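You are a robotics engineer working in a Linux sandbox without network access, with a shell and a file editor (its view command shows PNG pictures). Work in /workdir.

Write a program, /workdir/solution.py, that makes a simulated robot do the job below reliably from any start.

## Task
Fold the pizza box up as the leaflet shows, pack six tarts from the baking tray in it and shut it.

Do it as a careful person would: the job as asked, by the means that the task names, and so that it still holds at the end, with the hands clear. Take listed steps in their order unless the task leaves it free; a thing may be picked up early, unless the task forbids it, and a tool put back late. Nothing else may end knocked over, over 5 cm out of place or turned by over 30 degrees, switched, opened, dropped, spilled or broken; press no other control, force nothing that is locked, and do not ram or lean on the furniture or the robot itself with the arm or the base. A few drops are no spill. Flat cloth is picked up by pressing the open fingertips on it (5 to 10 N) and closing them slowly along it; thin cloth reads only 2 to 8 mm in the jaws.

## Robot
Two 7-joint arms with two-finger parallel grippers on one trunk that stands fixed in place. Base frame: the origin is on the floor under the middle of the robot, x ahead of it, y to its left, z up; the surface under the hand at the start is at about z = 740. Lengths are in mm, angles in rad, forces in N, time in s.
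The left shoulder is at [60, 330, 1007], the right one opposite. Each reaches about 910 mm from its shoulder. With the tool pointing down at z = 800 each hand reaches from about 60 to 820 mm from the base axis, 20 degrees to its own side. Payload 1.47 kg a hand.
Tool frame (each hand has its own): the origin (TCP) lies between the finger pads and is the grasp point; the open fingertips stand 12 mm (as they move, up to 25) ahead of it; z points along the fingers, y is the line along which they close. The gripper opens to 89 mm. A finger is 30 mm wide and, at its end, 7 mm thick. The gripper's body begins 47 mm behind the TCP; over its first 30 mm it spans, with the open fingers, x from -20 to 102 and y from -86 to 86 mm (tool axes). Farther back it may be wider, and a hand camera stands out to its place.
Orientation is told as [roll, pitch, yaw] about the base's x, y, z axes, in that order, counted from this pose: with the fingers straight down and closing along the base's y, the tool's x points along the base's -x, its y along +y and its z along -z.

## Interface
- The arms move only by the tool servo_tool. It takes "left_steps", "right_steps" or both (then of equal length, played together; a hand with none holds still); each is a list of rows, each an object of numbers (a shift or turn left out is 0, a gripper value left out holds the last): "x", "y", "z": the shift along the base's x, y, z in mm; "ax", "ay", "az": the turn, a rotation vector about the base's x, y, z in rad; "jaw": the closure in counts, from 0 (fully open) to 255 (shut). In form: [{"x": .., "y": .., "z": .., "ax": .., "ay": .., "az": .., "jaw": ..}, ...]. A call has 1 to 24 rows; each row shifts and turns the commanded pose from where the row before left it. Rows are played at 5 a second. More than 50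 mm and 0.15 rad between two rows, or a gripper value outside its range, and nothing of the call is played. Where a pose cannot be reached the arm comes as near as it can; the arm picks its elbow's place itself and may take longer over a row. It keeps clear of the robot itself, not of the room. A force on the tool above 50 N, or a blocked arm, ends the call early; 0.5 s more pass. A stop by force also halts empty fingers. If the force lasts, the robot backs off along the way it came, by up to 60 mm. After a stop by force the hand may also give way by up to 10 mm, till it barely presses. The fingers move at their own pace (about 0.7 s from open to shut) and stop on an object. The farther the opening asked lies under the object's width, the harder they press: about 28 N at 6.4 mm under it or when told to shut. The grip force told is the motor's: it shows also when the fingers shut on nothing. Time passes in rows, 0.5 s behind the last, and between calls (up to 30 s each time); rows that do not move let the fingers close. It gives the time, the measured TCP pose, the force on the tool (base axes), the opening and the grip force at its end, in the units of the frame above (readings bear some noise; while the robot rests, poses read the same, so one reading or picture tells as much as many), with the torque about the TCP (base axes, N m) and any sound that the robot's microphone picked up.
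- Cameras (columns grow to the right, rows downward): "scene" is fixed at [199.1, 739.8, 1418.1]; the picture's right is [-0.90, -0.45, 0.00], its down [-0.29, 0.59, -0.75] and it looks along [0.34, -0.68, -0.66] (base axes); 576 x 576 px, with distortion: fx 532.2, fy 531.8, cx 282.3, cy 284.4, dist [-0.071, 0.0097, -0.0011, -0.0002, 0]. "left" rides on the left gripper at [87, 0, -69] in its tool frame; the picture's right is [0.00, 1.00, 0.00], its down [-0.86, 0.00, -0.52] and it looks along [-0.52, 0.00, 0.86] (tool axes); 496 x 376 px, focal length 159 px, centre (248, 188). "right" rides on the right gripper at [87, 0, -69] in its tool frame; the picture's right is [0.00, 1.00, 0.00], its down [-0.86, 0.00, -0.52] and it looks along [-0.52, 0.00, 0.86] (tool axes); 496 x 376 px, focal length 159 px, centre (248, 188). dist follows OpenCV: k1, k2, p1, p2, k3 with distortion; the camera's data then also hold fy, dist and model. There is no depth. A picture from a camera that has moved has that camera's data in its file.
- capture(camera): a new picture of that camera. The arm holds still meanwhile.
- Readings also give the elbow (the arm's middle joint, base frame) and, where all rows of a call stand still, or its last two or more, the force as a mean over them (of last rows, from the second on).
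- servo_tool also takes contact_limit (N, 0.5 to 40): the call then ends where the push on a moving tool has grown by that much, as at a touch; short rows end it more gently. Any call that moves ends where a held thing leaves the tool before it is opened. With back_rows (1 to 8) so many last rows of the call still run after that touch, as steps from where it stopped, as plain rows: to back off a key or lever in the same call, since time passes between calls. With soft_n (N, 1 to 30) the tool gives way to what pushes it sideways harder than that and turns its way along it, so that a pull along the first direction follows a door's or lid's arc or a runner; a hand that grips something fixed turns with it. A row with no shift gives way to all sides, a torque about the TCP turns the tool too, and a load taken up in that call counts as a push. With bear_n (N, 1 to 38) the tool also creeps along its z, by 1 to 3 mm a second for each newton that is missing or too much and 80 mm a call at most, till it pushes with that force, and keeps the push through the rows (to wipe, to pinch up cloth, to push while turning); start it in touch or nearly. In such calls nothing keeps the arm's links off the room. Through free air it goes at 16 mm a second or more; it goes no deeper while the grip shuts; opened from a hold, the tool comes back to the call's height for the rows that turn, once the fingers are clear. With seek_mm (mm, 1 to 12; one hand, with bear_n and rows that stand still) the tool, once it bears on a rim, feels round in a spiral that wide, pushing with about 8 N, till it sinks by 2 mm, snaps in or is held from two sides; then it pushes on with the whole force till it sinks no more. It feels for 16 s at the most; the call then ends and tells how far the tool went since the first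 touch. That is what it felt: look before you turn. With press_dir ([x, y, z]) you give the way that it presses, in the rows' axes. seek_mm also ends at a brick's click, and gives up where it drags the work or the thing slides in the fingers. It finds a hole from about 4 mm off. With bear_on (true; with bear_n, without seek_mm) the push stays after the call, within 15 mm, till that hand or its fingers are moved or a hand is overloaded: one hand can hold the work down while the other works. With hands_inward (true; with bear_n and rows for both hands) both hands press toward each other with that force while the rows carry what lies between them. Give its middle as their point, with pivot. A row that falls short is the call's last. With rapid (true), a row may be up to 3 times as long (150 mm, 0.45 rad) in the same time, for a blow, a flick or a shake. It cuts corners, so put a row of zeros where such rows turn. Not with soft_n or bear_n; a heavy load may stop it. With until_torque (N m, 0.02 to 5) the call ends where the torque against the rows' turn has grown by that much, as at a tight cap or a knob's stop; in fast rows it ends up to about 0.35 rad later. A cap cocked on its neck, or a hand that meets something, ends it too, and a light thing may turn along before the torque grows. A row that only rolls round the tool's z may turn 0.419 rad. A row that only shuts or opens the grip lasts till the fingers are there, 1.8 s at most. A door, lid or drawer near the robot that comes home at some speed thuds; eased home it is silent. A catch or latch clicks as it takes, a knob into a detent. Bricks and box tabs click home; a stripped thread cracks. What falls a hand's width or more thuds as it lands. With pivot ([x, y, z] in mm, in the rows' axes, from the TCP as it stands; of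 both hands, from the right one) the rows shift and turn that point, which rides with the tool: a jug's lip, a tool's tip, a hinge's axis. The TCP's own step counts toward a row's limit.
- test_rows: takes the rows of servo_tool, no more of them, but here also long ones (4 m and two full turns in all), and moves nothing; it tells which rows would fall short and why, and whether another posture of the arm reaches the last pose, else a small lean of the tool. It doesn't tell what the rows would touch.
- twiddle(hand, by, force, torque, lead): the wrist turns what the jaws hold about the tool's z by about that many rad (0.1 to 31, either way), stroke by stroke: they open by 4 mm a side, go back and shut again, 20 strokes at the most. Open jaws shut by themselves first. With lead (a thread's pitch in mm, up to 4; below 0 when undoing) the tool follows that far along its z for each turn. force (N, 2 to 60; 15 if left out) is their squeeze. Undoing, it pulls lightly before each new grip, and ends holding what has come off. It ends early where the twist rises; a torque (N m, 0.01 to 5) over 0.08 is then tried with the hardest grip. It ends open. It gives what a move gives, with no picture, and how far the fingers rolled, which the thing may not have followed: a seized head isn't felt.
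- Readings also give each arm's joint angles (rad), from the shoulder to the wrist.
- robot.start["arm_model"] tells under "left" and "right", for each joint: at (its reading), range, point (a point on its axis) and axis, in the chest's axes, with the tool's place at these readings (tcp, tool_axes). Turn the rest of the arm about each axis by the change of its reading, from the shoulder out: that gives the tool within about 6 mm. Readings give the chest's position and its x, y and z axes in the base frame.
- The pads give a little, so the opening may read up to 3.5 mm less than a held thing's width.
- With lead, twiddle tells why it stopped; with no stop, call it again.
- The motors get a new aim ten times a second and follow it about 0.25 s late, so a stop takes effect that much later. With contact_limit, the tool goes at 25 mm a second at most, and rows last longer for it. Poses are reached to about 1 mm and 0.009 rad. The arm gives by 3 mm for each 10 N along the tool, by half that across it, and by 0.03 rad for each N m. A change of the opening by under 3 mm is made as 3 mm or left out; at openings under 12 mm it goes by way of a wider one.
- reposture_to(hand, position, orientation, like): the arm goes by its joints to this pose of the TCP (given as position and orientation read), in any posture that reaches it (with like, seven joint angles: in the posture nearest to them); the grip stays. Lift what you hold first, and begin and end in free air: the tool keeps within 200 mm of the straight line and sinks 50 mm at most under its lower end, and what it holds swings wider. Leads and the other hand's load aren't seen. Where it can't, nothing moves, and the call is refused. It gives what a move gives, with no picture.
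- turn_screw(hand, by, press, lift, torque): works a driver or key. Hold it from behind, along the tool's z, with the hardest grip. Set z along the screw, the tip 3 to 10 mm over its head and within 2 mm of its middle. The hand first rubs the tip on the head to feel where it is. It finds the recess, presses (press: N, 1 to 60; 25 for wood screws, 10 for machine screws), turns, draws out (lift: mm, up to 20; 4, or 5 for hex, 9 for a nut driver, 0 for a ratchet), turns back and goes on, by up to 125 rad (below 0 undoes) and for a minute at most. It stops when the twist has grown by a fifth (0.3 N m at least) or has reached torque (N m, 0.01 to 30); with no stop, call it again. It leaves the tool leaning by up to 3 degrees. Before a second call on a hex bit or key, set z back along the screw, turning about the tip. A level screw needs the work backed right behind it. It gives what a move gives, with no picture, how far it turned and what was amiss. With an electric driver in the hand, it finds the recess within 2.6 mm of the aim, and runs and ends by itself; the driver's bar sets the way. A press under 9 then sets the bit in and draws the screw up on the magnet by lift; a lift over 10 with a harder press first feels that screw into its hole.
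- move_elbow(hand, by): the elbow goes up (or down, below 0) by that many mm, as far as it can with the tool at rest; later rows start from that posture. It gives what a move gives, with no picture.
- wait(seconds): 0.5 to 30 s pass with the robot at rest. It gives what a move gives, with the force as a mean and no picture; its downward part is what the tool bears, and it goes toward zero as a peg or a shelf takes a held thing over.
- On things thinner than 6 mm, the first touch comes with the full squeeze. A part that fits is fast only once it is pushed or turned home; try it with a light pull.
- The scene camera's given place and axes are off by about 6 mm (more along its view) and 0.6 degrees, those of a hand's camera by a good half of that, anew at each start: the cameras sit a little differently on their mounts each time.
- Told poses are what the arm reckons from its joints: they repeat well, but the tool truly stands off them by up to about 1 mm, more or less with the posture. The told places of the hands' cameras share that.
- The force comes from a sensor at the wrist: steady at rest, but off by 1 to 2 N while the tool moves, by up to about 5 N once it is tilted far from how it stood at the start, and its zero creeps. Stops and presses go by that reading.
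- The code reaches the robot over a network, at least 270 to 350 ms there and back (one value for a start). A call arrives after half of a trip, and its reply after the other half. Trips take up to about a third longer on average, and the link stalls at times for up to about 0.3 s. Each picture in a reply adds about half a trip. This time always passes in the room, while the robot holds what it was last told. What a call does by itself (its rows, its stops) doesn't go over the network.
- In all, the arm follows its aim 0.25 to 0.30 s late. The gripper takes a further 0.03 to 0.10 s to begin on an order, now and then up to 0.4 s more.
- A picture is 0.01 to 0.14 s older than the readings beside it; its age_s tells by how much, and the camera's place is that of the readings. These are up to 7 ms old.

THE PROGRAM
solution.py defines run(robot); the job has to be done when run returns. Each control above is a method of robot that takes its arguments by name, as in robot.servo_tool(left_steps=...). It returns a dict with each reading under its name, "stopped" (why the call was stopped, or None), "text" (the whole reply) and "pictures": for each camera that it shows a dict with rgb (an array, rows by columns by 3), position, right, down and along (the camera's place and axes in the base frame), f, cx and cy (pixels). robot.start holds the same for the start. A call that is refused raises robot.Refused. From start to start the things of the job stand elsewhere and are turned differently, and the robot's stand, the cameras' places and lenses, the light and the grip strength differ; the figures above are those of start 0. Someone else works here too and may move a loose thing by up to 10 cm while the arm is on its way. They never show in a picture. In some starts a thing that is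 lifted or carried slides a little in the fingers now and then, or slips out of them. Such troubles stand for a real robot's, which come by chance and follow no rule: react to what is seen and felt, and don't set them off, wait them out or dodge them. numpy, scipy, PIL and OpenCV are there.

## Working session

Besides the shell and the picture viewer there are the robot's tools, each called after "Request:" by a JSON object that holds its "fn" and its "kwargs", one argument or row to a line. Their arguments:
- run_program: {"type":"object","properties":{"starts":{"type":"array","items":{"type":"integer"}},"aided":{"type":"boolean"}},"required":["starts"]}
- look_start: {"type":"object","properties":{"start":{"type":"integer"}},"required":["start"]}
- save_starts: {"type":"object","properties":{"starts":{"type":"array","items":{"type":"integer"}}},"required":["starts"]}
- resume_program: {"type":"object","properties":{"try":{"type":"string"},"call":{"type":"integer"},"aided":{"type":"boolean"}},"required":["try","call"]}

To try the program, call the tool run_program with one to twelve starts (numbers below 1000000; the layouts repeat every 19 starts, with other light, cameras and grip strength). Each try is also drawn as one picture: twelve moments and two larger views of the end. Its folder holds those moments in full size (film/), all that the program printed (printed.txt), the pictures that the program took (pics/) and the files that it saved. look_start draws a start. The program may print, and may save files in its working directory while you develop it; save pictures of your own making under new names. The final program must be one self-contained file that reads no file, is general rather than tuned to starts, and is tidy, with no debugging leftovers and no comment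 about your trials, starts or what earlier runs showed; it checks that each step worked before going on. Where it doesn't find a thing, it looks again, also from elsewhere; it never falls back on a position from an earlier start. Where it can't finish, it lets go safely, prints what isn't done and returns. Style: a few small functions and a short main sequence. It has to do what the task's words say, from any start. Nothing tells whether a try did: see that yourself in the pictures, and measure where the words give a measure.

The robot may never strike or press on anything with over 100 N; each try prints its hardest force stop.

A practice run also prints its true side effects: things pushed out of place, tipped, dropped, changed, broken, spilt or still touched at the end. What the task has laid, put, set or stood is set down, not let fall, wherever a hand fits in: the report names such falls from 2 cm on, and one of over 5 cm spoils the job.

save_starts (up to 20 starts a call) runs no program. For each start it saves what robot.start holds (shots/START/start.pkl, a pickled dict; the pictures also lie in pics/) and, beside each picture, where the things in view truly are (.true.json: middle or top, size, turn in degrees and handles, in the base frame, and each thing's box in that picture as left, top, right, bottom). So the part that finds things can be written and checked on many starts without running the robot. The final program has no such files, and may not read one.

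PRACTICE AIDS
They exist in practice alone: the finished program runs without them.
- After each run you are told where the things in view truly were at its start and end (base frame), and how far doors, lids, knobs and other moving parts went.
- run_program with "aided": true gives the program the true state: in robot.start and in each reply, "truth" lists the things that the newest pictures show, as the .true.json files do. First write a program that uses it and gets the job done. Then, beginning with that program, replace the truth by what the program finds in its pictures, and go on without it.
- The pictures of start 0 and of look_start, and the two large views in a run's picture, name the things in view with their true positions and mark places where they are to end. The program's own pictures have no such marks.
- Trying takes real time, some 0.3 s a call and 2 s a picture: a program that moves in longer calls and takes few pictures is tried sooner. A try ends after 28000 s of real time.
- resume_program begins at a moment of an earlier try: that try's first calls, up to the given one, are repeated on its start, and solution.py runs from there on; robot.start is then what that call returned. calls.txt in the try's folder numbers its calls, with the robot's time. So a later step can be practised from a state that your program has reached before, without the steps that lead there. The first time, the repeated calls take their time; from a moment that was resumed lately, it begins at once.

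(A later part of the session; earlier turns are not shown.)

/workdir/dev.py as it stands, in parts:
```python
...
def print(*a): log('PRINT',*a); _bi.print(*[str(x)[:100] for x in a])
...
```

View /workdir/runs/104_start81003/film.png

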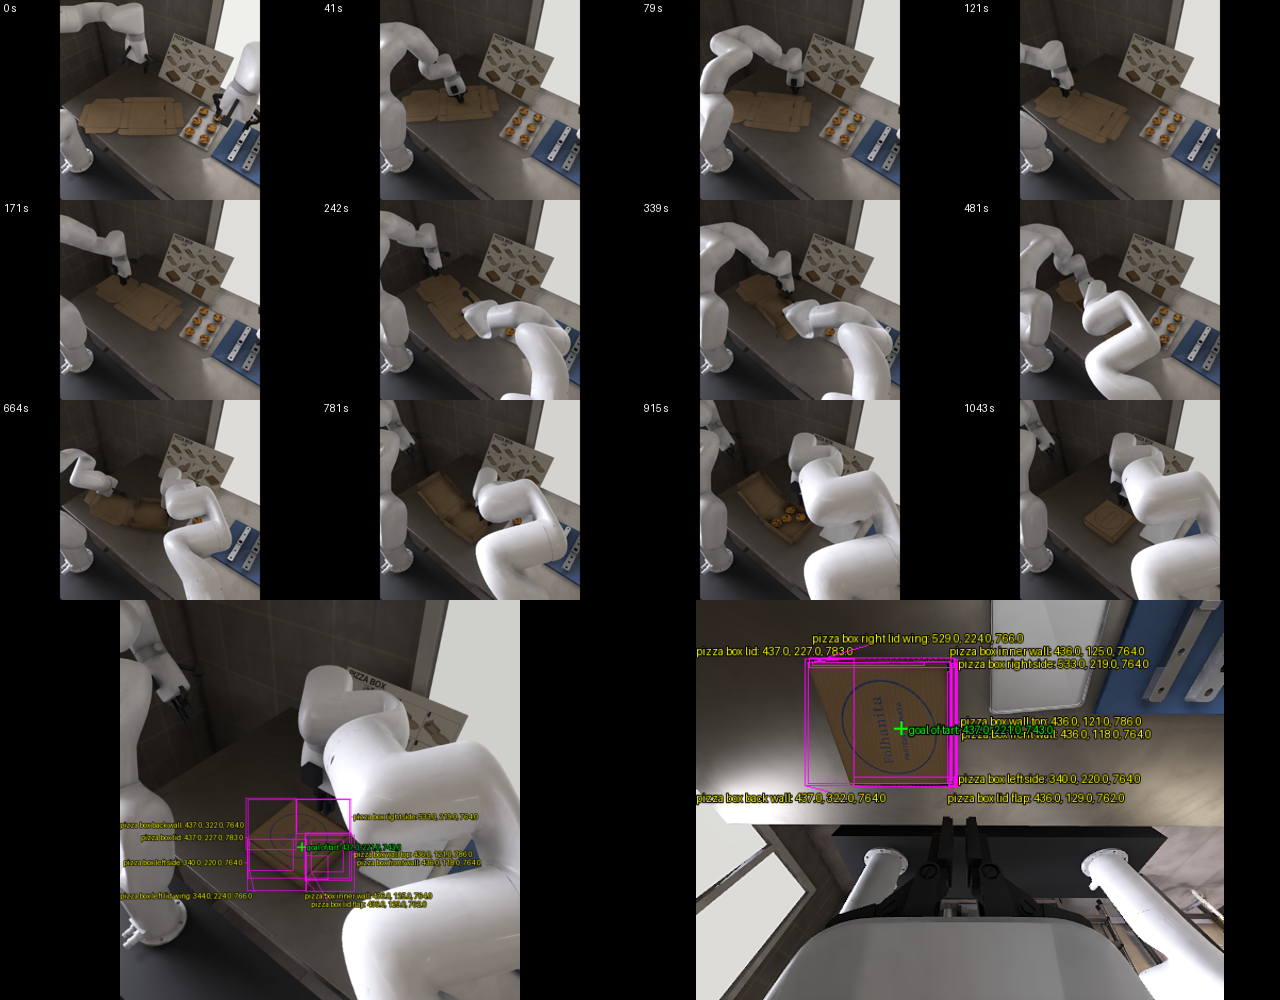

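```bash
cd /workdir; ls runs/104_start81003/pics | tail -12; ls runs/104_start81003/film; cat mk; cat dev.py | head -120
```

```text
464_right.json
464_right.png
466_right.json
466_right.png
477_right.json
477_right.png
478_right.json
478_right.png
480_right.json
480_right.png
503_right.json
503_right.png
00_0s.png
01_41s.png
02_79s.png
03_121s.png
04_171s.png
05_242s.png
06_339s.png
07_481s.png
08_664s.png
09_781s.png
10_915s.png
11_1043s.png
#!/bin/bash
# mk [python lines appended]
cd /workdir; cat src/*.py dev.py > solution.py; for l in "$@"; do echo "$l" >> solution.py; done; python3 -c "import ast;ast.parse(open('solution.py').read())"

# ======================================================================= development harness
import pickle as _pk, glob as _glob, builtins as _bi, traceback as _tb, time as _time
np.set_printoptions(precision=1,suppress=True,linewidth=200)
_LOG=open('log.txt','w')
def log(*a): _bi.print(*a,file=_LOG); _LOG.flush()
def print(*a): log('PRINT',*a); _bi.print(*[str(x)[:100] for x in a])
_SHORT={'left side':'LS','right side':'RS','left front ear':'LF','right front ear':'RF','left back ear':'LB','right back ear':'RB','front wall':'FW','wall top':'WT','inner wall':'IW','back wall':'BW','lid':'LID','left lid wing':'LW','right lid wing':'RW','lid flap':'FL','':'box'}
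def tru(r): return {_SHORT.get(t['name'][10:],t['name'][10:]):t for t in r.get('truth',[]) if 'pizza' in t['name']}
class Rec:
    def __init__(s,robot,n=0): s.robot=robot; s.start=robot.start; s.n=n; s.Refused=robot.Refused; s.seen={}; s.truth=robot.start; s.pics=0
    def angs(s,r):
        T=tru(r); o=''
        new={k:round(t['now']) for k,t in T.items() if 'now' in t}
        for t in r.get('truth',[]):
            if t['name']=='tart':
                c=np.array(t['centre']); K=s.__dict__.setdefault('tarts',[])
                if not any(np.linalg.norm(c-k)<3 and abs(t['tilt']-tl)<8 for k,tl in K): K.append((c,t['tilt'])); o+=' T(%d,%d,%d%s)'%(*c,' t%d'%t['tilt'] if t['tilt']>4 else '')
        if 'box' in T: new['box']='%d,%d,%d,y%d,t%d'%(*T['box']['centre'],T['box']['yaw'],T['box']['tilt'])
        o+=' '+' '.join('%s=%s'%(k,v) for k,v in sorted(new.items()) if (v!=s.seen.get(k,0) if k=='box' else abs(v-s.seen.get(k,0))>=2))
        for k,v in new.items():
            if k=='box' or abs(v-s.seen.get(k,0))>=2: s.seen[k]=v
        return o
    def __getattr__(s,name):
        def f(**kw):
            r=getattr(s.robot,name)(**kw); s.n+=1
            if 'truth' in r: s.truth=r
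            o='%d %s'%(s.n,name.replace('servo_tool','').replace('capture','cap '+kw.get('camera','')))
            for h in HANDS:
                if h+'_steps' in kw and name=='servo_tool' or kw.get('hand')==h:
                    o+=' %s %d,%d,%d F%s w%.1f'%(h[0].upper(),*r[h+'_position'],','.join('%.0f'%(x+0) if abs(x)>=.5 else '0' for x in r[h+'_wrist_force']),r[h+'_width'])
                    if 40<r[h+'_width']<54: o+=' g%.1f'%r[h+'_gripper_force']
                    if SHOWQ: o+=' q '+' '.join('%.1f'%q for q in r[h+'_joint angles'])
            if name=='capture': _pk.dump((r['pictures'][kw['camera']],r.get('truth')),open('cap%03d.pkl'%s.n,'wb')) if KEEP else 0
            log(o,(r.get('stopped') or '').replace('stopped in ','STOP ').replace(' hand','').replace('the ','')[:48],r.get('heard') or '',s.angs(r))
            return r
        return f
SHOWQ=False; KEEP=True
RESUME=None; STOP=None
def _state(job): return dict(cameras={h:(c.mount,c.card) for h,c in job.cameras.items()},box=job.box and (job.box.x,job.box.y,job.box.yaw,job.box.tilt,job.box.folds),aim={h:tuple(p) for h,p in job.arms.aim.items()},now={k:v for k,v in job.arms.now.items() if k!='pictures'},model=job.arms.model,rest={k:(tuple(v) if isinstance(v,Pose) else v) for k,v in job.__dict__.items() if k not in('robot','arms','cameras','box')})
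def _bs(b): return '%.1f,%.1f,y%.1f '%(b.x,b.y,b.yaw)
_measure=Job.measure
def _m(job,hand,*cr,**kw):
    _pk.dump((_state(job),hand,cr),open('meas%03d.pkl'%job.robot.n,'wb'))
    b=_measure(job,hand,*cr,**kw); T=tru(job.robot.truth); e=''
    if 'box' in T: e='err %.1f %.1f %.1f'%(b.x-T['box']['centre'][0],b.y-T['box']['centre'][1],b.yaw-T['box']['yaw'])
    log('   MEAS',hand,_bs(b),e,' '.join('%s=%.0f'%(c,b.fold(c)) for c in cr),'q%.2f'%_Q[-1]); return b
Job.measure=_m
_fit=fit; _Q=[0]
def fit(*a,**k):
    r=_fit(*a,**k); _Q.append(r[1])
    if k.get('cameras'): log('   CAL',_bs(r[0]),'q%.2f'%r[1],[c.mount for c in k['cameras']])
    return r
def run(robot):
    first=0
    if RESUME:
        st=_pk.load(open(_glob.glob('/workdir/runs/%s/step%d.pkl'%RESUME)[0],'rb')); first=RESUME[1]
        rec=Rec(robot,st['n']); job=Job.__new__(Job); job.robot=rec; job.__dict__.update({k:(Pose(*v) if isinstance(v,tuple) else v) for k,v in st['rest'].items()})
        job.arms=Arms.__new__(Arms); job.arms.__dict__.update(robot=rec,now=st['now'],model=st['model'],aim={h:Pose(*p) for h,p in st['aim'].items()},heard='')
        job.cameras={h:Camera(*c) for h,c in st['cameras'].items()}; job.box=Box(*st['box'])
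    else: rec=Rec(robot); job=Job(rec)
    try:
        for i,(what,step) in list(enumerate(STEPS))[first:STOP]:
            _pk.dump(dict(_state(job),n=rec.n),open('step%d.pkl'%i,'wb')); log('=== STEP',i,what,'call',rec.n)
            if not persist(job,step): raise Trouble('gave up')
        _pk.dump(dict(_state(job),n=rec.n),open("step%d.pkl"%(i+1),"wb")); log("=== DONE",rec.n,rec.seen)
    except Exception as e:
        log('=== FAIL',''.join(_tb.format_exc().splitlines(True)[-7:])); 
        for c in ('left','right','scene'): rec.capture(camera=c)
```

```bash
cd /workdir && cat > mont.py <<'E'
import sys,glob,cv2,numpy as np
runs=sorted(sum([glob.glob('runs/%s_start*'%r) for r in sys.argv[2:]],[]))
T=[]
for r in runs:
    p=sorted(glob.glob(r+'/pics/*_right.png'))
    a=cv2.imread(p[-2])[20:250,110:390]; 
    cv2.putText(a,r.split('start')[1],(4,16),0,0.55,(0,255,255),2); T.append(a)
while len(T)%5: T.append(T[0]*0)
cv2.imwrite(sys.argv[1],np.vstack([np.hstack(T[i:i+5]) for i in range(0,len(T),5)]))
E
python3 mont.py m_preshut.png 103 104
```

```text
(no output)
```

View /workdir/m_preshut.png

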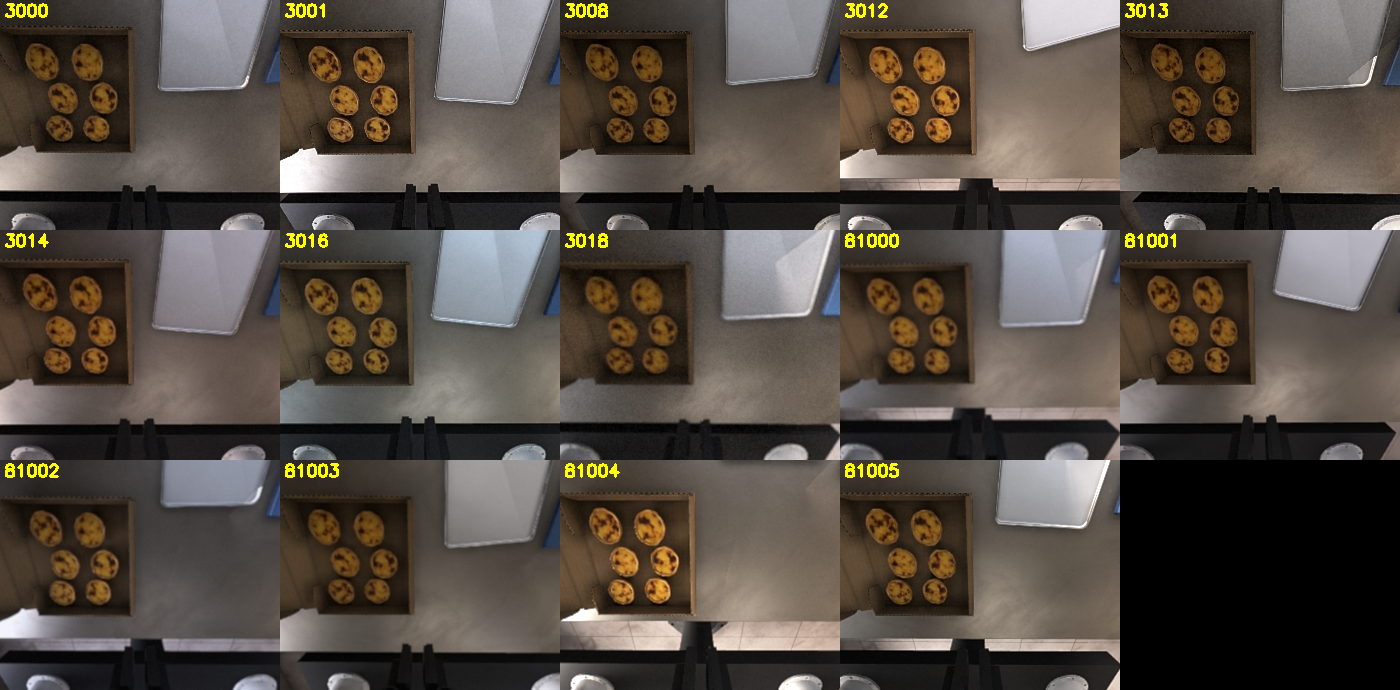

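Request:
{"fn": "run_program", "kwargs": {
  "starts": [81006,81010,81012,81016,81017,81018]
}}

```text
start 81006: the program ran to its end; ended at 917 s after 392 calls; force stops 0; side effects: none; picture: runs/105_start81006/film.png
truly, at the start (base frame, mm): pizza box middle [586.0, 153.0, 741.0], turned 3.0 degrees; tart middle [707.0, -206.0, 754.0], turned 12.0 degrees; pizza box inside top [586.0, 155.0, 743.0], turned 3.0 degrees; tart middle [628.0, -118.0, 754.0], turned -159.0 degrees; tart middle [711.0, -123.0, 754.0], turned -45.0 degrees; tart middle [623.0, -201.0, 754.0], turned -102.0 degrees; tart middle [539.0, -196.0, 754.0], turned 144.0 degrees; tart middle [544.0, -113.0, 754.0], turned 87.0 degrees; pizza box left side middle [467.0, 147.0, 741.0], turned to 0.0 degrees (shut 90.0, open 0.0); pizza box left front ear middle [473.0, 21.0, 741.0], turned to -0.0 degrees (shut 90.0, open 0.0); rinse arm middle [655.0, -360.0, 762.0], turned 0.0 degrees; baking tray middle [625.0, -159.0, 744.0], turned 87.0 degrees; pizza box left back ear middle [461.0, 271.0, 741.0], turned to 0.0 degrees (shut 90.0, open 0.0); pizza box front wall middle [592.0, 29.0, 741.0], turned to -0.0 degrees (shut 90.0, open 0.0); wash arm middle [655.0, -435.0, 764.0], turned 0.0 degrees; pizza box wall top middle [593.0, 3.0, 741.0], turned to 0.0 degrees (shut 90.0, open 0.0)
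truly, at the end (base frame, mm): pizza box middle [439.0, 70.0, 741.0], turned 0.0 degrees; tart middle [495.0, 120.0, 753.0], turned 144.0 degrees; pizza box inside top [439.0, 71.0, 743.0], turned 0.0 degrees; pizza box wall top middle [439.0, -29.0, 786.0], turned to 92.2 degrees (shut 90.0, open 0.0); pizza box front wall middle [439.0, -32.0, 764.0], turned to 89.4 degrees (shut 90.0, open 0.0); pizza box inner wall middle [439.0, -25.0, 764.0], turned to 86.9 degrees (shut 90.0, open 0.0); pizza box lid flap middle [439.0, -21.0, 762.0], turned to 85.0 degrees (shut 90.0, open 0.0); pizza box lid middle [439.0, 77.0, 783.0], turned to 94.6 degrees (shut 90.0, open 0.0); pizza box right front ear middle [507.0, -29.0, 764.0], turned to 89.6 degrees (shut 90.0, open 0.0); pizza box left lid wing middle [347.0, 74.0, 766.0], turned to 87.7 degrees (shut 90.0, open 0.0); pizza box left side middle [343.0, 69.0, 764.0], turned to 90.0 degrees (shut 90.0, open 0.0); pizza box right lid wing middle [532.0, 74.0, 766.0], turned to 87.7 degrees (shut 90.0, open 0.0); pizza box right side middle [536.0, 70.0, 764.0], turned to 90.1 degrees (shut 90.0, open 0.0); pizza box left back ear middle [368.0, 168.0, 764.0], turned to 89.4 degrees (shut 90.0, open 0.0); pizza box back wall middle [439.0, 172.0, 764.0], turned to 87.3 degrees (shut 90.0, open 0.0); pizza box right back ear middle [510.0, 168.0, 764.0], turned to 89.4 degrees (shut 90.0, open 0.0)
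truly, parts that move: pizza box left side turns from 90 (shut) to 0 (open) degrees: 0 at the start, 0 to 152.5 on the way, 90 at the end; pizza box left front ear turns from 90 (shut) to 0 (open) degrees: -0 at the start, -51.9 to 152.3 on the way, 89.6 at the end; pizza box left back ear turns from 90 (shut) to 0 (open) degrees: 0 at the start, -51.8 to 149.6 on the way, 89.4 at the end; pizza box front wall turns from 90 (shut) to 0 (open) degrees: -0 at the start, -0 to 90.7 on the way, 89.4 at the end; pizza box wall top turns from 90 (shut) to 0 (open) degrees: 0 at the start, 0 to 98.5 on the way, 92.2 at the end; pizza box left lid wing turns from 90 (shut) to 0 (open) degrees: 0 at the start, -0.6 to 144.5 on the way, 87.7 at the end; pizza box lid flap turns from 90 (shut) to 0 (open) degrees: 0 at the start, -2.4 to 114.5 on the way, 85 at the end; pizza box lid turns from 90 (shut) to 0 (open) degrees: 0 at the start, -1.4 to 94.6 on the way, 94.6 at the end
The box is folded, packed with six tarts and shut.

start 81010: the program ran to its end; ended at 949 s after 421 calls; force stops 0; side effects: none; picture: runs/105_start81010/film.png
truly, at the start (base frame, mm): pizza box middle [558.0, 257.0, 741.0], turned 8.0 degrees; tart middle [664.0, -35.0, 754.0], turned -159.0 degrees; pizza box inside top [558.0, 259.0, 743.0], turned 8.0 degrees; tart middle [660.0, -118.0, 754.0], turned -102.0 degrees; tart middle [748.0, -39.0, 754.0], turned -45.0 degrees; tart middle [580.0, -31.0, 754.0], turned 87.0 degrees; tart middle [744.0, -122.0, 754.0], turned 12.0 degrees; tart middle [576.0, -114.0, 754.0], turned 144.0 degrees; pizza box left side middle [440.0, 240.0, 741.0], turned to 0.0 degrees (shut 90.0, open 0.0); pizza box left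 front ear middle [457.0, 115.0, 741.0], turned to -0.0 degrees (shut 90.0, open 0.0); pizza box front wall middle [575.0, 134.0, 741.0], turned to -0.0 degrees (shut 90.0, open 0.0); pizza box wall top middle [579.0, 108.0, 741.0], turned to 0.0 degrees (shut 90.0, open 0.0); pizza box left back ear middle [423.0, 363.0, 741.0], turned to 0.0 degrees (shut 90.0, open 0.0); pizza box inner wall middle [582.0, 83.0, 741.0], turned to 0.0 degrees (shut 90.0, open 0.0); pizza box back wall middle [541.0, 380.0, 741.0], turned to -0.0 degrees (shut 90.0, open 0.0); pizza box right side middle [676.0, 273.0, 741.0], turned to 0.0 degrees (shut 90.0, open 0.0)
truly, at the end (base frame, mm): pizza box middle [439.0, 155.0, 741.0], turned 0.0 degrees; pizza box inside top [439.0, 156.0, 743.0], turned 0.0 degrees; tart middle [495.0, 129.0, 753.0], turned -159.0 degrees; pizza box wall top middle [438.0, 56.0, 786.0], turned to 92.0 degrees (shut 90.0, open 0.0); pizza box front wall middle [438.0, 53.0, 764.0], turned to 89.4 degrees (shut 90.0, open 0.0); pizza box inner wall middle [438.0, 60.0, 764.0], turned to 87.1 degrees (shut 90.0, open 0.0); pizza box lid flap middle [438.0, 64.0, 762.0], turned to 85.1 degrees (shut 90.0, open 0.0); pizza box lid middle [439.0, 162.0, 783.0], turned to 94.5 degrees (shut 90.0, open 0.0); pizza box left lid wing middle [346.0, 160.0, 766.0], turned to 87.7 degrees (shut 90.0, open 0.0); pizza box left side middle [342.0, 155.0, 764.0], turned to 90.3 degrees (shut 90.0, open 0.0); pizza box right lid wing middle [531.0, 159.0, 766.0], turned to 87.7 degrees (shut 90.0, open 0.0); pizza box right side middle [535.0, 154.0, 764.0], turned to 90.2 degrees (shut 90.0, open 0.0); pizza box left back ear middle [368.0, 253.0, 764.0], turned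 to 89.4 degrees (shut 90.0, open 0.0); pizza box back wall middle [439.0, 257.0, 764.0], turned to 87.3 degrees (shut 90.0, open 0.0); pizza box right back ear middle [510.0, 253.0, 764.0], turned to 89.4 degrees (shut 90.0, open 0.0); baking tray middle [662.0, -76.0, 744.0], turned 87.0 degrees
truly, parts that move: pizza box left side turns from 90 (shut) to 0 (open) degrees: 0 at the start, 0 to 151.6 on the way, 90.3 at the end; pizza box left front ear turns from 90 (shut) to 0 (open) degrees: -0 at the start, -48.7 to 153.1 on the way, 89.6 at the end; pizza box front wall turns from 90 (shut) to 0 (open) degrees: -0 at the start, -0 to 90.8 on the way, 89.4 at the end; pizza box wall top turns from 90 (shut) to 0 (open) degrees: 0 at the start, 0 to 98.6 on the way, 92 at the end; pizza box left back ear turns from 90 (shut) to 0 (open) degrees: 0 at the start, -48.7 to 151.9 on the way, 89.4 at the end; pizza box inner wall turns from 90 (shut) to 0 (open) degrees: 0 at the start, 0 to 109.2 on the way, 87.1 at the end; pizza box back wall turns from 90 (shut) to 0 (open) degrees: -0 at the start, -2.4 to 90.5 on the way, 87.3 at the end; pizza box right side turns from 90 (shut) to 0 (open) degrees: 0 at the start, 0 to 158.6 on the way, 90.2 at the end
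The box is folded, packed with six tarts and shut.

start 81012: the program ran to its end; ended at 895 s after 395 calls; force stops 0; side effects: none; picture: runs/105_start81012/film.png
truly, at the start (base frame, mm): pizza box middle [562.0, 205.0, 741.0], turned -23.0 degrees; tart middle [611.0, -82.0, 754.0], turned -154.0 degrees; pizza box inside top [562.0, 206.0, 743.0], turned -23.0 degrees; tart middle [614.0, -165.0, 754.0], turned -97.0 degrees; tart middle [530.0, -168.0, 754.0], turned 149.0 degrees; tart middle [695.0, -79.0, 754.0], turned -40.0 degrees; tart middle [528.0, -85.0, 754.0], turned 92.0 degrees; tart middle [698.0, -162.0, 754.0], turned 17.0 degrees; pizza box left side middle [452.0, 251.0, 741.0], turned to 0.0 degrees (shut 90.0, open 0.0); pizza box left front ear middle [403.0, 134.0, 741.0], turned to -0.0 degrees (shut 90.0, open 0.0); pizza box front wall middle [513.0, 90.0, 741.0], turned to -0.0 degrees (shut 90.0, open 0.0); pizza box wall top middle [503.0, 66.0, 741.0], turned to 0.0 degrees (shut 90.0, open 0.0); pizza box left back ear middle [501.0, 365.0, 741.0], turned to 0.0 degrees (shut 90.0, open 0.0); pizza box back wall middle [610.0, 319.0, 741.0], turned to -0.0 degrees (shut 90.0, open 0.0); pizza box inner wall middle [493.0, 43.0, 741.0], turned to 0.0 degrees (shut 90.0, open 0.0); pizza box right side middle [671.0, 158.0, 741.0], turned to 0.0 degrees (shut 90.0, open 0.0)
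truly, at the end (base frame, mm): pizza box middle [437.0, 107.0, 741.0], turned 0.0 degrees; tart middle [496.0, 155.0, 753.0], turned 92.0 degrees; pizza box inside top [437.0, 108.0, 743.0], turned 0.0 degrees; tart middle [384.0, 157.0, 753.0], turned 149.0 degrees; pizza box wall top middle [437.0, 8.0, 786.0], turned to 92.0 degrees (shut 90.0, open 0.0); pizza box front wall middle [437.0, 5.0, 764.0], turned to 89.4 degrees (shut 90.0, open 0.0); pizza box inner wall middle [437.0, 12.0, 764.0], turned to 87.1 degrees (shut 90.0, open 0.0); pizza box lid flap middle [437.0, 17.0, 762.0], turned to 85.0 degrees (shut 90.0, open 0.0); pizza box lid middle [437.0, 114.0, 783.0], turned to 94.6 degrees (shut 90.0, open 0.0); pizza box right front ear middle [505.0, 8.0, 764.0], turned to 89.6 degrees (shut 90.0, open 0.0); pizza box left lid wing middle [345.0, 111.0, 766.0], turned to 87.7 degrees (shut 90.0, open 0.0); pizza box left side middle [341.0, 107.0, 764.0], turned to 90.1 degrees (shut 90.0, open 0.0); pizza box right lid wing middle [530.0, 111.0, 766.0], turned to 87.7 degrees (shut 90.0, open 0.0); pizza box right side middle [534.0, 107.0, 764.0], turned to 90.0 degrees (shut 90.0, open 0.0); pizza box left back ear middle [366.0, 205.0, 764.0], turned to 89.4 degrees (shut 90.0, open 0.0); pizza box back wall middle [437.0, 209.0, 764.0], turned to 87.3 degrees (shut 90.0, open 0.0)
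truly, parts that move: pizza box left side turns from 90 (shut) to 0 (open) degrees: 0 at the start, 0 to 154.1 on the way, 90.1 at the end; pizza box left front ear turns from 90 (shut) to 0 (open) degrees: -0 at the start, -57.4 to 151.1 on the way, 89.6 at the end; pizza box front wall turns from 90 (shut) to 0 (open) degrees: -0 at the start, -0 to 90.7 on the way, 89.4 at the end; pizza box wall top turns from 90 (shut) to 0 (open) degrees: 0 at the start, 0 to 98.5 on the way, 92 at the end; pizza box left back ear turns from 90 (shut) to 0 (open) degrees: 0 at the start, -57.4 to 153.7 on the way, 89.4 at the end; pizza box back wall turns from 90 (shut) to 0 (open) degrees: -0 at the start, -2.4 to 90.6 on the way, 87.3 at the end; pizza box inner wall turns from 90 (shut) to 0 (open) degrees: 0 at the start, 0 to 109.8 on the way, 87.1 at the end; pizza box right side turns from 90 (shut) to 0 (open) degrees: 0 at the start, 0 to 158.8 on the way, 90 at the end
The box is folded, packed with six tarts and shut.

start 81016: the program ran to its end; ended at 874 s after 405 calls; force stops 0; side effects: none; picture: runs/105_start81016/film.png
truly, at the start (base frame, mm): pizza box middle [590.0, 131.0, 741.0], turned 0.0 degrees; tart middle [659.0, -205.0, 754.0], turned 14.0 degrees; pizza box inside top [590.0, 132.0, 743.0], turned 0.0 degrees; tart middle [661.0, -122.0, 754.0], turned -43.0 degrees; tart middle [493.0, -118.0, 754.0], turned 89.0 degrees; tart middle [577.0, -120.0, 754.0], turned -157.0 degrees; tart middle [491.0, -201.0, 754.0], turned 146.0 degrees; tart middle [575.0, -203.0, 754.0], turned -100.0 degrees; pizza box left side middle [471.0, 130.0, 741.0], turned to 0.0 degrees (shut 90.0, open 0.0); pizza box left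 back ear middle [471.0, 254.0, 741.0], turned to 0.0 degrees (shut 90.0, open 0.0); pizza box left front ear middle [472.0, 3.0, 741.0], turned to -0.0 degrees (shut 90.0, open 0.0); pizza box back wall middle [590.0, 255.0, 741.0], turned to -0.0 degrees (shut 90.0, open 0.0); baking tray middle [576.0, -162.0, 744.0], turned 89.0 degrees; pizza box front wall middle [591.0, 6.0, 741.0], turned to -0.0 degrees (shut 90.0, open 0.0); pizza box wall top middle [591.0, -20.0, 741.0], turned to 0.0 degrees (shut 90.0, open 0.0); pizza box left lid wing middle [480.0, 376.0, 741.0], turned to 0.0 degrees (shut 90.0, open 0.0)
truly, at the end (base frame, mm): pizza box middle [437.0, 64.0, 741.0], turned 0.0 degrees; tart middle [492.0, 116.0, 753.0], turned 146.0 degrees; pizza box inside top [437.0, 66.0, 743.0], turned 0.0 degrees; tart middle [382.0, 113.0, 753.0], turned 88.0 degrees; pizza box wall top middle [436.0, -34.0, 786.0], turned to 92.5 degrees (shut 90.0, open 0.0); pizza box front wall middle [436.0, -38.0, 764.0], turned to 89.4 degrees (shut 90.0, open 0.0); pizza box inner wall middle [436.0, -31.0, 764.0], turned to 86.6 degrees (shut 90.0, open 0.0); pizza box lid flap middle [436.0, -26.0, 762.0], turned to 85.2 degrees (shut 90.0, open 0.0); pizza box lid middle [437.0, 71.0, 783.0], turned to 94.5 degrees (shut 90.0, open 0.0); pizza box right front ear middle [504.0, -35.0, 764.0], turned to 89.6 degrees (shut 90.0, open 0.0); pizza box left lid wing middle [344.0, 69.0, 765.0], turned to 87.7 degrees (shut 90.0, open 0.0); pizza box left side middle [340.0, 65.0, 764.0], turned to 90.0 degrees (shut 90.0, open 0.0); pizza box right lid wing middle [530.0, 68.0, 765.0], turned to 87.7 degrees (shut 90.0, open 0.0); pizza box right side middle [533.0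, 63.0, 764.0], turned to 90.0 degrees (shut 90.0, open 0.0); pizza box left back ear middle [366.0, 163.0, 764.0], turned to 89.4 degrees (shut 90.0, open 0.0); pizza box back wall middle [437.0, 167.0, 764.0], turned to 87.5 degrees (shut 90.0, open 0.0)
truly, parts that move: pizza box left side turns from 90 (shut) to 0 (open) degrees: 0 at the start, 0 to 151.5 on the way, 90 at the end; pizza box left back ear turns from 90 (shut) to 0 (open) degrees: 0 at the start, -48.2 to 147.2 on the way, 89.4 at the end; pizza box left front ear turns from 90 (shut) to 0 (open) degrees: -0 at the start, -48.3 to 150.9 on the way, 89.6 at the end; pizza box back wall turns from 90 (shut) to 0 (open) degrees: -0 at the start, -2.4 to 90.5 on the way, 87.5 at the end; pizza box front wall turns from 90 (shut) to 0 (open) degrees: -0 at the start, -0 to 90.7 on the way, 89.4 at the end; pizza box wall top turns from 90 (shut) to 0 (open) degrees: 0 at the start, 0 to 98.5 on the way, 92.5 at the end; pizza box left lid wing turns from 90 (shut) to 0 (open) degrees: 0 at the start, -0.5 to 144.9 on the way, 87.7 at the end; pizza box lid flap turns from 90 (shut) to 0 (open) degrees: 0 at the start, -1.3 to 114.2 on the way, 85.2 at the end
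The box is folded, packed with six tarts and shut.

start 81017: the program ran to its end; ended at 955 s after 424 calls; force stops 0; side effects: none; picture: runs/105_start81017/film.png
truly, at the start (base frame, mm): pizza box middle [528.0, 202.0, 741.0], turned 25.0 degrees; tart middle [549.0, -77.0, 754.0], turned -155.0 degrees; pizza box inside top [527.0, 203.0, 743.0], turned 25.0 degrees; tart middle [551.0, -160.0, 754.0], turned -98.0 degrees; tart middle [467.0, -161.0, 754.0], turned 148.0 degrees; tart middle [635.0, -158.0, 754.0], turned 16.0 degrees; tart middle [465.0, -78.0, 754.0], turned 91.0 degrees; tart middle [633.0, -75.0, 754.0], turned -41.0 degrees; rinse arm middle [605.0, -310.0, 762.0], turned 0.0 degrees; wash arm middle [605.0, -385.0, 764.0], turned 0.0 degrees; wash nozzle middle [495.0, -465.0, 764.0], turned -90.0 degrees; pizza box left side middle [420.0, 151.0, 741.0], turned to 0.0 degrees (shut 90.0, open 0.0); wash nozzle middle [495.0, -515.0, 764.0], turned -90.0 degrees; baking tray middle [550.0, -118.0, 744.0], turned 91.0 degrees; pizza box left front ear middle [475.0, 36.0, 741.0], turned to -0.0 degrees (shut 90.0, open 0.0); pizza box left back ear middle [367.0, 262.0, 741.0], turned to 0.0 degrees (shut 90.0, open 0.0)
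truly, at the end (base frame, mm): pizza box middle [440.0, 111.0, 741.0], turned 0.0 degrees; pizza box inside top [440.0, 113.0, 743.0], turned 0.0 degrees; tart middle [384.0, 85.0, 753.0], turned 122.0 degrees; tart middle [440.0, 65.0, 753.0], turned 147.0 degrees; pizza box wall top middle [440.0, 13.0, 786.0], turned to 92.0 degrees (shut 90.0, open 0.0); pizza box front wall middle [440.0, 9.0, 764.0], turned to 89.4 degrees (shut 90.0, open 0.0); pizza box inner wall middle [440.0, 17.0, 764.0], turned to 87.1 degrees (shut 90.0, open 0.0); pizza box lid flap middle [440.0, 21.0, 762.0], turned to 85.3 degrees (shut 90.0, open 0.0); pizza box lid middle [440.0, 118.0, 783.0], turned to 94.4 degrees (shut 90.0, open 0.0); pizza box right front ear middle [508.0, 13.0, 764.0], turned to 89.6 degrees (shut 90.0, open 0.0); pizza box left lid wing middle [347.0, 116.0, 766.0], turned to 87.7 degrees (shut 90.0, open 0.0); pizza box left side middle [343.0, 111.0, 764.0], turned to 90.0 degrees (shut 90.0, open 0.0); pizza box right lid wing middle [532.0, 116.0, 766.0], turned to 87.7 degrees (shut 90.0, open 0.0); pizza box right side middle [536.0, 111.0, 764.0], turned to 90.1 degrees (shut 90.0, open 0.0); pizza box left back ear middle [369.0, 210.0, 764.0], turned to 89.4 degrees (shut 90.0, open 0.0); pizza box back wall middle [440.0, 214.0, 764.0], turned to 87.5 degrees (shut 90.0, open 0.0)
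truly, parts that move: pizza box left side turns from 90 (shut) to 0 (open) degrees: 0 at the start, 0 to 152.4 on the way, 90 at the end; pizza box left front ear turns from 90 (shut) to 0 (open) degrees: -0 at the start, -51.5 to 149.7 on the way, 89.6 at the end; pizza box left back ear turns from 90 (shut) to 0 (open) degrees: 0 at the start, -51.5 to 150.8 on the way, 89.4 at the end; pizza box lid flap turns from 90 (shut) to 0 (open) degrees: 0 at the start, -1.5 to 113.9 on the way, 85.3 at the end; pizza box right lid wing turns from 90 (shut) to 0 (open) degrees: 0 at the start, 0 to 145.3 on the way, 87.7 at the end; pizza box lid turns from 90 (shut) to 0 (open) degrees: 0 at the start, -1.4 to 94.4 on the way, 94.4 at the end; pizza box left lid wing turns from 90 (shut) to 0 (open) degrees: 0 at the start, -1.7 to 144.6 on the way, 87.7 at the end; pizza box inner wall turns from 90 (shut) to 0 (open) degrees: 0 at the start, 0 to 109 on the way, 87.1 at the end
The box is folded, packed with six tarts and shut.

start 81018: the program ran to its end; ended at 1695 s after 1051 calls; force stops 0; side effects: none; picture: runs/105_start81018/film.png
truly, at the start (base frame, mm): pizza box middle [503.0, 220.0, 741.0], turned 5.0 degrees; tart middle [573.0, -72.0, 754.0], turned -152.0 degrees; pizza box inside top [503.0, 222.0, 743.0], turned 5.0 degrees; tart middle [662.0, -150.0, 754.0], turned 19.0 degrees; tart middle [579.0, -155.0, 754.0], turned -95.0 degrees; tart middle [657.0, -67.0, 754.0], turned -38.0 degrees; tart middle [489.0, -78.0, 754.0], turned 94.0 degrees; tart middle [495.0, -161.0, 754.0], turned 151.0 degrees; pizza box left side middle [384.0, 211.0, 741.0], turned to 0.0 degrees (shut 90.0, open 0.0); pizza box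 left front ear middle [394.0, 85.0, 741.0], turned to -0.0 degrees (shut 90.0, open 0.0); pizza box left back ear middle [375.0, 334.0, 741.0], turned to 0.0 degrees (shut 90.0, open 0.0); pizza box front wall middle [513.0, 96.0, 741.0], turned to -0.0 degrees (shut 90.0, open 0.0); baking tray middle [576.0, -114.0, 744.0], turned 94.0 degrees; pizza box back wall middle [493.0, 344.0, 741.0], turned to -0.0 degrees (shut 90.0, open 0.0); pizza box wall top middle [515.0, 71.0, 741.0], turned to 0.0 degrees (shut 90.0, open 0.0); rinse arm middle [605.0, -310.0, 762.0], turned 0.0 degrees
truly, at the end (base frame, mm): pizza box middle [442.0, 111.0, 741.0], turned 0.0 degrees; tart middle [499.0, 160.0, 753.0], turned 94.0 degrees; pizza box inside top [442.0, 113.0, 743.0], turned 0.0 degrees; tart middle [387.0, 159.0, 753.0], turned 151.0 degrees; tart middle [442.0, 141.0, 753.0], turned -152.0 degrees; tart middle [498.0, 84.0, 753.0], turned -95.0 degrees; tart middle [386.0, 85.0, 753.0], turned -38.0 degrees; tart middle [445.0, 65.0, 753.0], turned 19.0 degrees; pizza box lid flap middle [440.0, 411.0, 889.0], turned to 60.1 degrees (shut 90.0, open 0.0); pizza box lid middle [440.0, 332.0, 818.0], turned to 2.0 degrees (shut 90.0, open 0.0); pizza box right lid wing middle [534.0, 326.0, 834.0], turned to 85.0 degrees (shut 90.0, open 0.0); pizza box left lid wing middle [347.0, 324.0, 834.0], turned to 85.5 degrees (shut 90.0, open 0.0); wash nozzle middle [495.0, -465.0, 764.0], turned -90.0 degrees; rinse arm middle [605.0, -310.0, 762.0], turned 0.0 degrees; wash arm middle [605.0, -385.0, 764.0], turned 0.0 degrees; wash nozzle middle [495.0, -515.0, 764.0], turned -90.0 degrees
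truly, parts that move: pizza box left side turns from 90 (shut) to 0 (open) degrees: 0 at the start, 0 to 153.3 on the way, 90.1 at the end; pizza box left front ear turns from 90 (shut) to 0 (open) degrees: -0 at the start, -54.6 to 151.1 on the way, 89.6 at the end; pizza box left back ear turns from 90 (shut) to 0 (open) degrees: 0 at the start, -54.5 to 151.3 on the way, 88.5 at the end; pizza box front wall turns from 90 (shut) to 0 (open) degrees: -0 at the start, -0 to 90.7 on the way, 89.4 at the end; pizza box back wall turns from 90 (shut) to 0 (open) degrees: -0 at the start, -2.4 to 32 on the way, 31.4 at the end; pizza box wall top turns from 90 (shut) to 0 (open) degrees: 0 at the start, 0 to 98.5 on the way, 92.4 at the end; pizza box lid flap turns from 90 (shut) to 0 (open) degrees: 0 at the start, -1.7 to 114.2 on the way, 60.1 at the end; pizza box lid turns from 90 (shut) to 0 (open) degrees: 0 at the start, -1.4 to 16.6 on the way, 2 at the end
Letting go: not all six tarts are packed
Letting go: not all six tarts are packed
Letting go: not all six tarts are packed
Letting go: not all six tarts are packed
Not done: pack the tarts, shut the lid
```

```bash
cd /workdir && ls runs/105_start81018/pics/*right.png | sed 's/.*\///' | tr '\n' ' ' | cut -c1-1500; echo; sed -n 300,420p runs/105_start81018/calls.txt | awk '{printf "%s:%s:%s ", $1,$2,substr($4,1,3)}'
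```

```text
000_right.png 007_right.png 009_right.png 036_right.png 040_right.png 043_right.png 047_right.png 1000_right.png 1002_right.png 1005_right.png 1010_right.png 1011_right.png 1013_right.png 1015_right.png 1020_right.png 1021_right.png 1023_right.png 1025_right.png 1030_right.png 1031_right.png 1033_right.png 1035_right.png 1040_right.png 1041_right.png 1043_right.png 1045_right.png 1050_right.png 1051_right.png 1053_right.png 1055_right.png 1060_right.png 1061_right.png 1063_right.png 1065_right.png 1070_right.png 1072_right.png 1074_right.png 1076_right.png 1081_right.png 1082_right.png 1084_right.png 1086_right.png 1091_right.png 1092_right.png 1094_right.png 1096_right.png 1101_right.png 1102_right.png 1104_right.png 1106_right.png 144_right.png 152_right.png 154_right.png 163_right.png 165_right.png 207_right.png 292_right.png 293_right.png 295_right.png 297_right.png 299_right.png 301_right.png 309_right.png 310_right.png 312_right.png 314_right.png 316_right.png 318_right.png 328_right.png 329_right.png 331_right.png 333_right.png 335_right.png 337_right.png 347_right.png 348_right.png 351_right.png 353_right.png 355_right.png 357_right.png 367_right.png 368_right.png 370_right.png 372_right.png 374_right.png 377_right.png 387_right.png 388_right.png 390_right.png 392_right.png 394_right.png 396_right.png 407_right.png 408_right.png 410_right.png 412_right.png 414_right.png 416_right.png 426_right.png 427_right.png 430_right.png 432_right.png 437_right.png 438_right.png 4

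300:707.7:ser 301:708.1:cap 302:708.9:cap 303:711.1:ser 304:711.5:cap 305:713.4:ser 306:713.7:cap 307:716.0:ser 308:716.3:cap 309:718.0:ser 310:718.6:cap 311:721.2:ser 312:724.3:ser 313:726.0:ser 314:729.5:ser 315:732.0:ser 316:733.1:ser 317:734.8:ser 318:736.5:ser 319:738.7:ser 320:739.1:cap 321:739.8:cap 322:742.1:ser 323:742.4:cap 324:744.3:ser 325:744.7:cap 326:747.2:ser 327:747.5:cap 328:749.2:ser 329:749.5:cap 330:752.2:ser 331:755.3:ser 332:756.9:ser 333:760.4:ser 334:762.9:ser 335:764.0:ser 336:765.7:ser 337:767.3:ser 338:769.6:ser 339:769.9:cap 340:770.7:cap 341:773.0:ser 342:773.3:cap 343:775.2:ser 344:775.5:cap 345:778.0:ser 346:778.4:cap 347:780.0:ser 348:780.4:cap 349:783.1:ser 350:786.2:ser 351:788.0:ser 352:791.8:ser 353:794.3:ser 354:795.4:ser 355:797.0:ser 356:798.7:ser 357:801.0:ser 358:801.3:cap 359:802.2:cap 360:804.5:ser 361:804.8:cap 362:806.7:ser 363:807.0:cap 364:809.8:ser 365:810.1:cap 366:811.8:ser 367:812.1:cap 368:814.8:ser 369:818.1:ser 370:819.2:ser 371:820.9:ser 372:824.7:ser 373:827.0:ser 374:828.7:ser 375:830.4:ser 376:832.5:ser 377:832.9:cap 378:833.6:cap 379:836.3:ser 380:836.6:cap 381:838.3:ser 382:838.6:cap 383:841.6:ser 384:842.6:ser 385:844.3:ser 386:846.4:ser 387:846.8:cap 388:847.6:cap 389:850.3:ser 390:850.7:cap 391:852.3:ser 392:852.7:cap 393:854.3:ser 394:855.3:ser 395:856.8:ser 396:858.9:ser 397:859.2:cap 398:860.0:cap 399:862.7:ser 400:863.0:cap 401:864.7:ser 402:865.0:cap 403:866.5:ser 404:867.5:ser 405:869.0:ser 406:871.1:ser 407:871.5:cap 408:872.2:cap 409:874.9:ser 410:875.3:cap 411:877.0:ser 412:877.3:cap 413:878.8:ser 414:879.9:ser 415:881.4:ser 416:883.4:ser 417:883.8:cap 418:884.6:cap 419:887.2:ser 420:887.6:cap 
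```

View /workdir/runs/105_start81018/film.png

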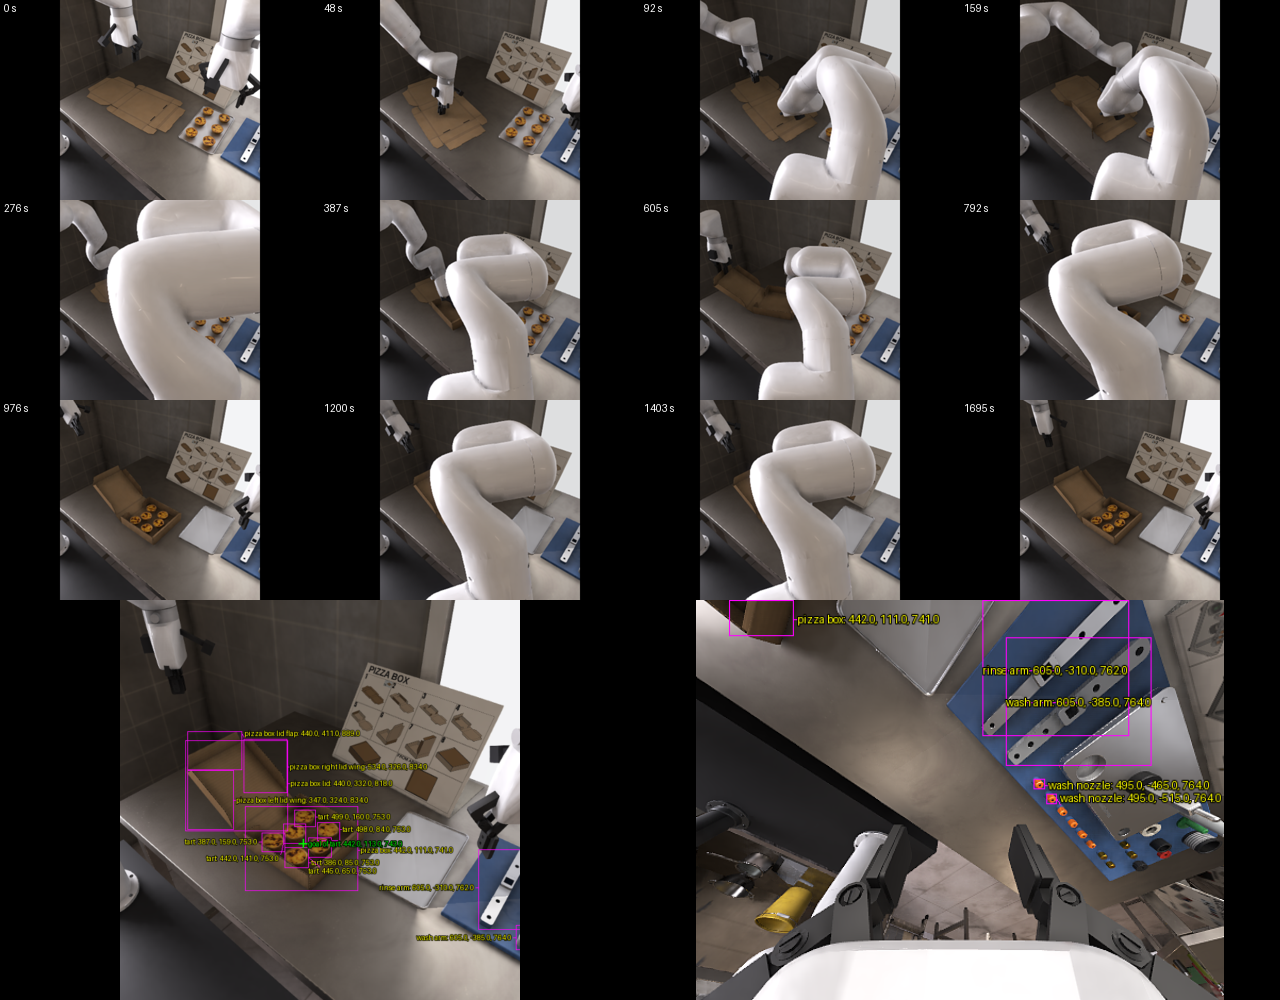

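```bash
cd /workdir && cp solution.py clean_v2.py && cat > solution.py <<'E'
def run(robot):
    s=robot.start
    print({k:v for k,v in s.items() if k.startswith('right') and 'joint' not in k or k in('stopped','heard','t')})
E
python3 - <<'E'
import cv2,numpy as np
r='/workdir/runs/105_start81018/pics/%s_right.png'
T=[cv2.imread(r%n) for n in ('394','396','407','408','410','412','414','416','426')]
cv2.imwrite('/workdir/m1.png',np.vstack([np.hstack(T[i:i+3]) for i in (0,3,6)]))
E
```

```text
(no output)
```

Request:
{"fn": "resume_program", "kwargs": {
  "try": "105_start81018",
  "call": 369
}}

```text
start 81018: the program ran to its end; ended at 818 s after 0 calls; force stops 0; side effects: tart is still touched; picture: runs/106_start81018/film.png
truly, at the start (base frame, mm): pizza box middle [503.0, 220.0, 741.0], turned 5.0 degrees; tart middle [573.0, -72.0, 754.0], turned -152.0 degrees; pizza box inside top [503.0, 222.0, 743.0], turned 5.0 degrees; tart middle [662.0, -150.0, 754.0], turned 19.0 degrees; tart middle [579.0, -155.0, 754.0], turned -95.0 degrees; tart middle [657.0, -67.0, 754.0], turned -38.0 degrees; tart middle [489.0, -78.0, 754.0], turned 94.0 degrees; tart middle [495.0, -161.0, 754.0], turned 151.0 degrees; pizza box left side middle [384.0, 211.0, 741.0], turned to 0.0 degrees (shut 90.0, open 0.0); pizza box left front ear middle [394.0, 85.0, 741.0], turned to -0.0 degrees (shut 90.0, open 0.0); pizza box left back ear middle [375.0, 334.0, 741.0], turned to 0.0 degrees (shut 90.0, open 0.0); pizza box front wall middle [513.0, 96.0, 741.0], turned to -0.0 degrees (shut 90.0, open 0.0); baking tray middle [576.0, -114.0, 744.0], turned 94.0 degrees; pizza box back wall middle [493.0, 344.0, 741.0], turned to -0.0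 degrees (shut 90.0, open 0.0); pizza box wall top middle [515.0, 71.0, 741.0], turned to 0.0 degrees (shut 90.0, open 0.0); rinse arm middle [605.0, -310.0, 762.0], turned 0.0 degrees
truly, at the end (base frame, mm): pizza box middle [439.0, 119.0, 741.0], turned 0.0 degrees; tart middle [497.0, 168.0, 753.0], turned 94.0 degrees; pizza box inside top [439.0, 121.0, 743.0], turned 0.0 degrees; tart middle [385.0, 169.0, 753.0], turned 151.0 degrees; tart middle [439.0, 149.0, 753.0], turned -152.0 degrees; tart middle [495.0, 92.0, 753.0], turned -95.0 degrees; tart middle [383.0, 94.0, 753.0], turned -38.0 degrees; tart middle [663.0, -151.0, 755.0], turned 19.0 degrees; baking tray middle [576.0, -114.0, 744.0], turned 94.0 degrees; pizza box lid flap middle [439.0, 417.0, 893.0], turned to 60.2 degrees (shut 90.0, open 0.0); rinse arm middle [605.0, -310.0, 762.0], turned 0.0 degrees; pizza box right front ear middle [507.0, 21.0, 764.0], turned to 89.6 degrees (shut 90.0, open 0.0); wash arm middle [605.0, -385.0, 764.0], turned 0.0 degrees; pizza box left lid wing middle [346.0, 331.0, 836.0], turned to 85.6 degrees (shut 90.0, open 0.0); pizza box lid middle [439.0, 339.0, 820.0], turned to 2.5 degrees (shut 90.0, open 0.0); pizza box right lid wing middle [533.0, 331.0, 836.0], turned to 85.2 degrees (shut 90.0, open 0.0)
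truly, parts that move: pizza box left side turns from 90 (shut) to 0 (open) degrees: 0 at the start, 0 to 153.3 on the way, 90.3 at the end; pizza box left front ear turns from 90 (shut) to 0 (open) degrees: -0 at the start, -54.6 to 151.1 on the way, 89.6 at the end; pizza box left back ear turns from 90 (shut) to 0 (open) degrees: 0 at the start, -54.5 to 151.3 on the way, 88.5 at the end; pizza box front wall turns from 90 (shut) to 0 (open) degrees: -0 at the start, -0 to 90.7 on the way, 89.4 at the end; pizza box back wall turns from 90 (shut) to 0 (open) degrees: -0 at the start, -2.4 to 32 on the way, 32 at the end; pizza box wall top turns from 90 (shut) to 0 (open) degrees: 0 at the start, 0 to 98.5 on the way, 91.8 at the end; pizza box lid flap turns from 90 (shut) to 0 (open) degrees: 0 at the start, -1.7 to 114.2 on the way, 60.2 at the end; pizza box lid turns from 90 (shut) to 0 (open) degrees: 0 at the start, -1.4 to 16.6 on the way, 2.5 at the end
{'stopped': 'stopped in row 10 (right hand): the held thing left the tool; the commanded pose is now the measured one', 't': 818.1, 'right_position': [663.0, -149.9, 769.8], 'right_orientation': [-0.002, 0.0, 3.138], 'right_wrist_force': [-0.8, -0.2, -0.3], 'right_mean force': [-0.94, -0.29, 0.95], 'right_wrist_torque': [0.03, -0.1, 0.02], 'right_width': 44.7, 'right_gripper_force': 1.7, 'right_elbow': [274.1, -201.0, 1169.1]}
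```

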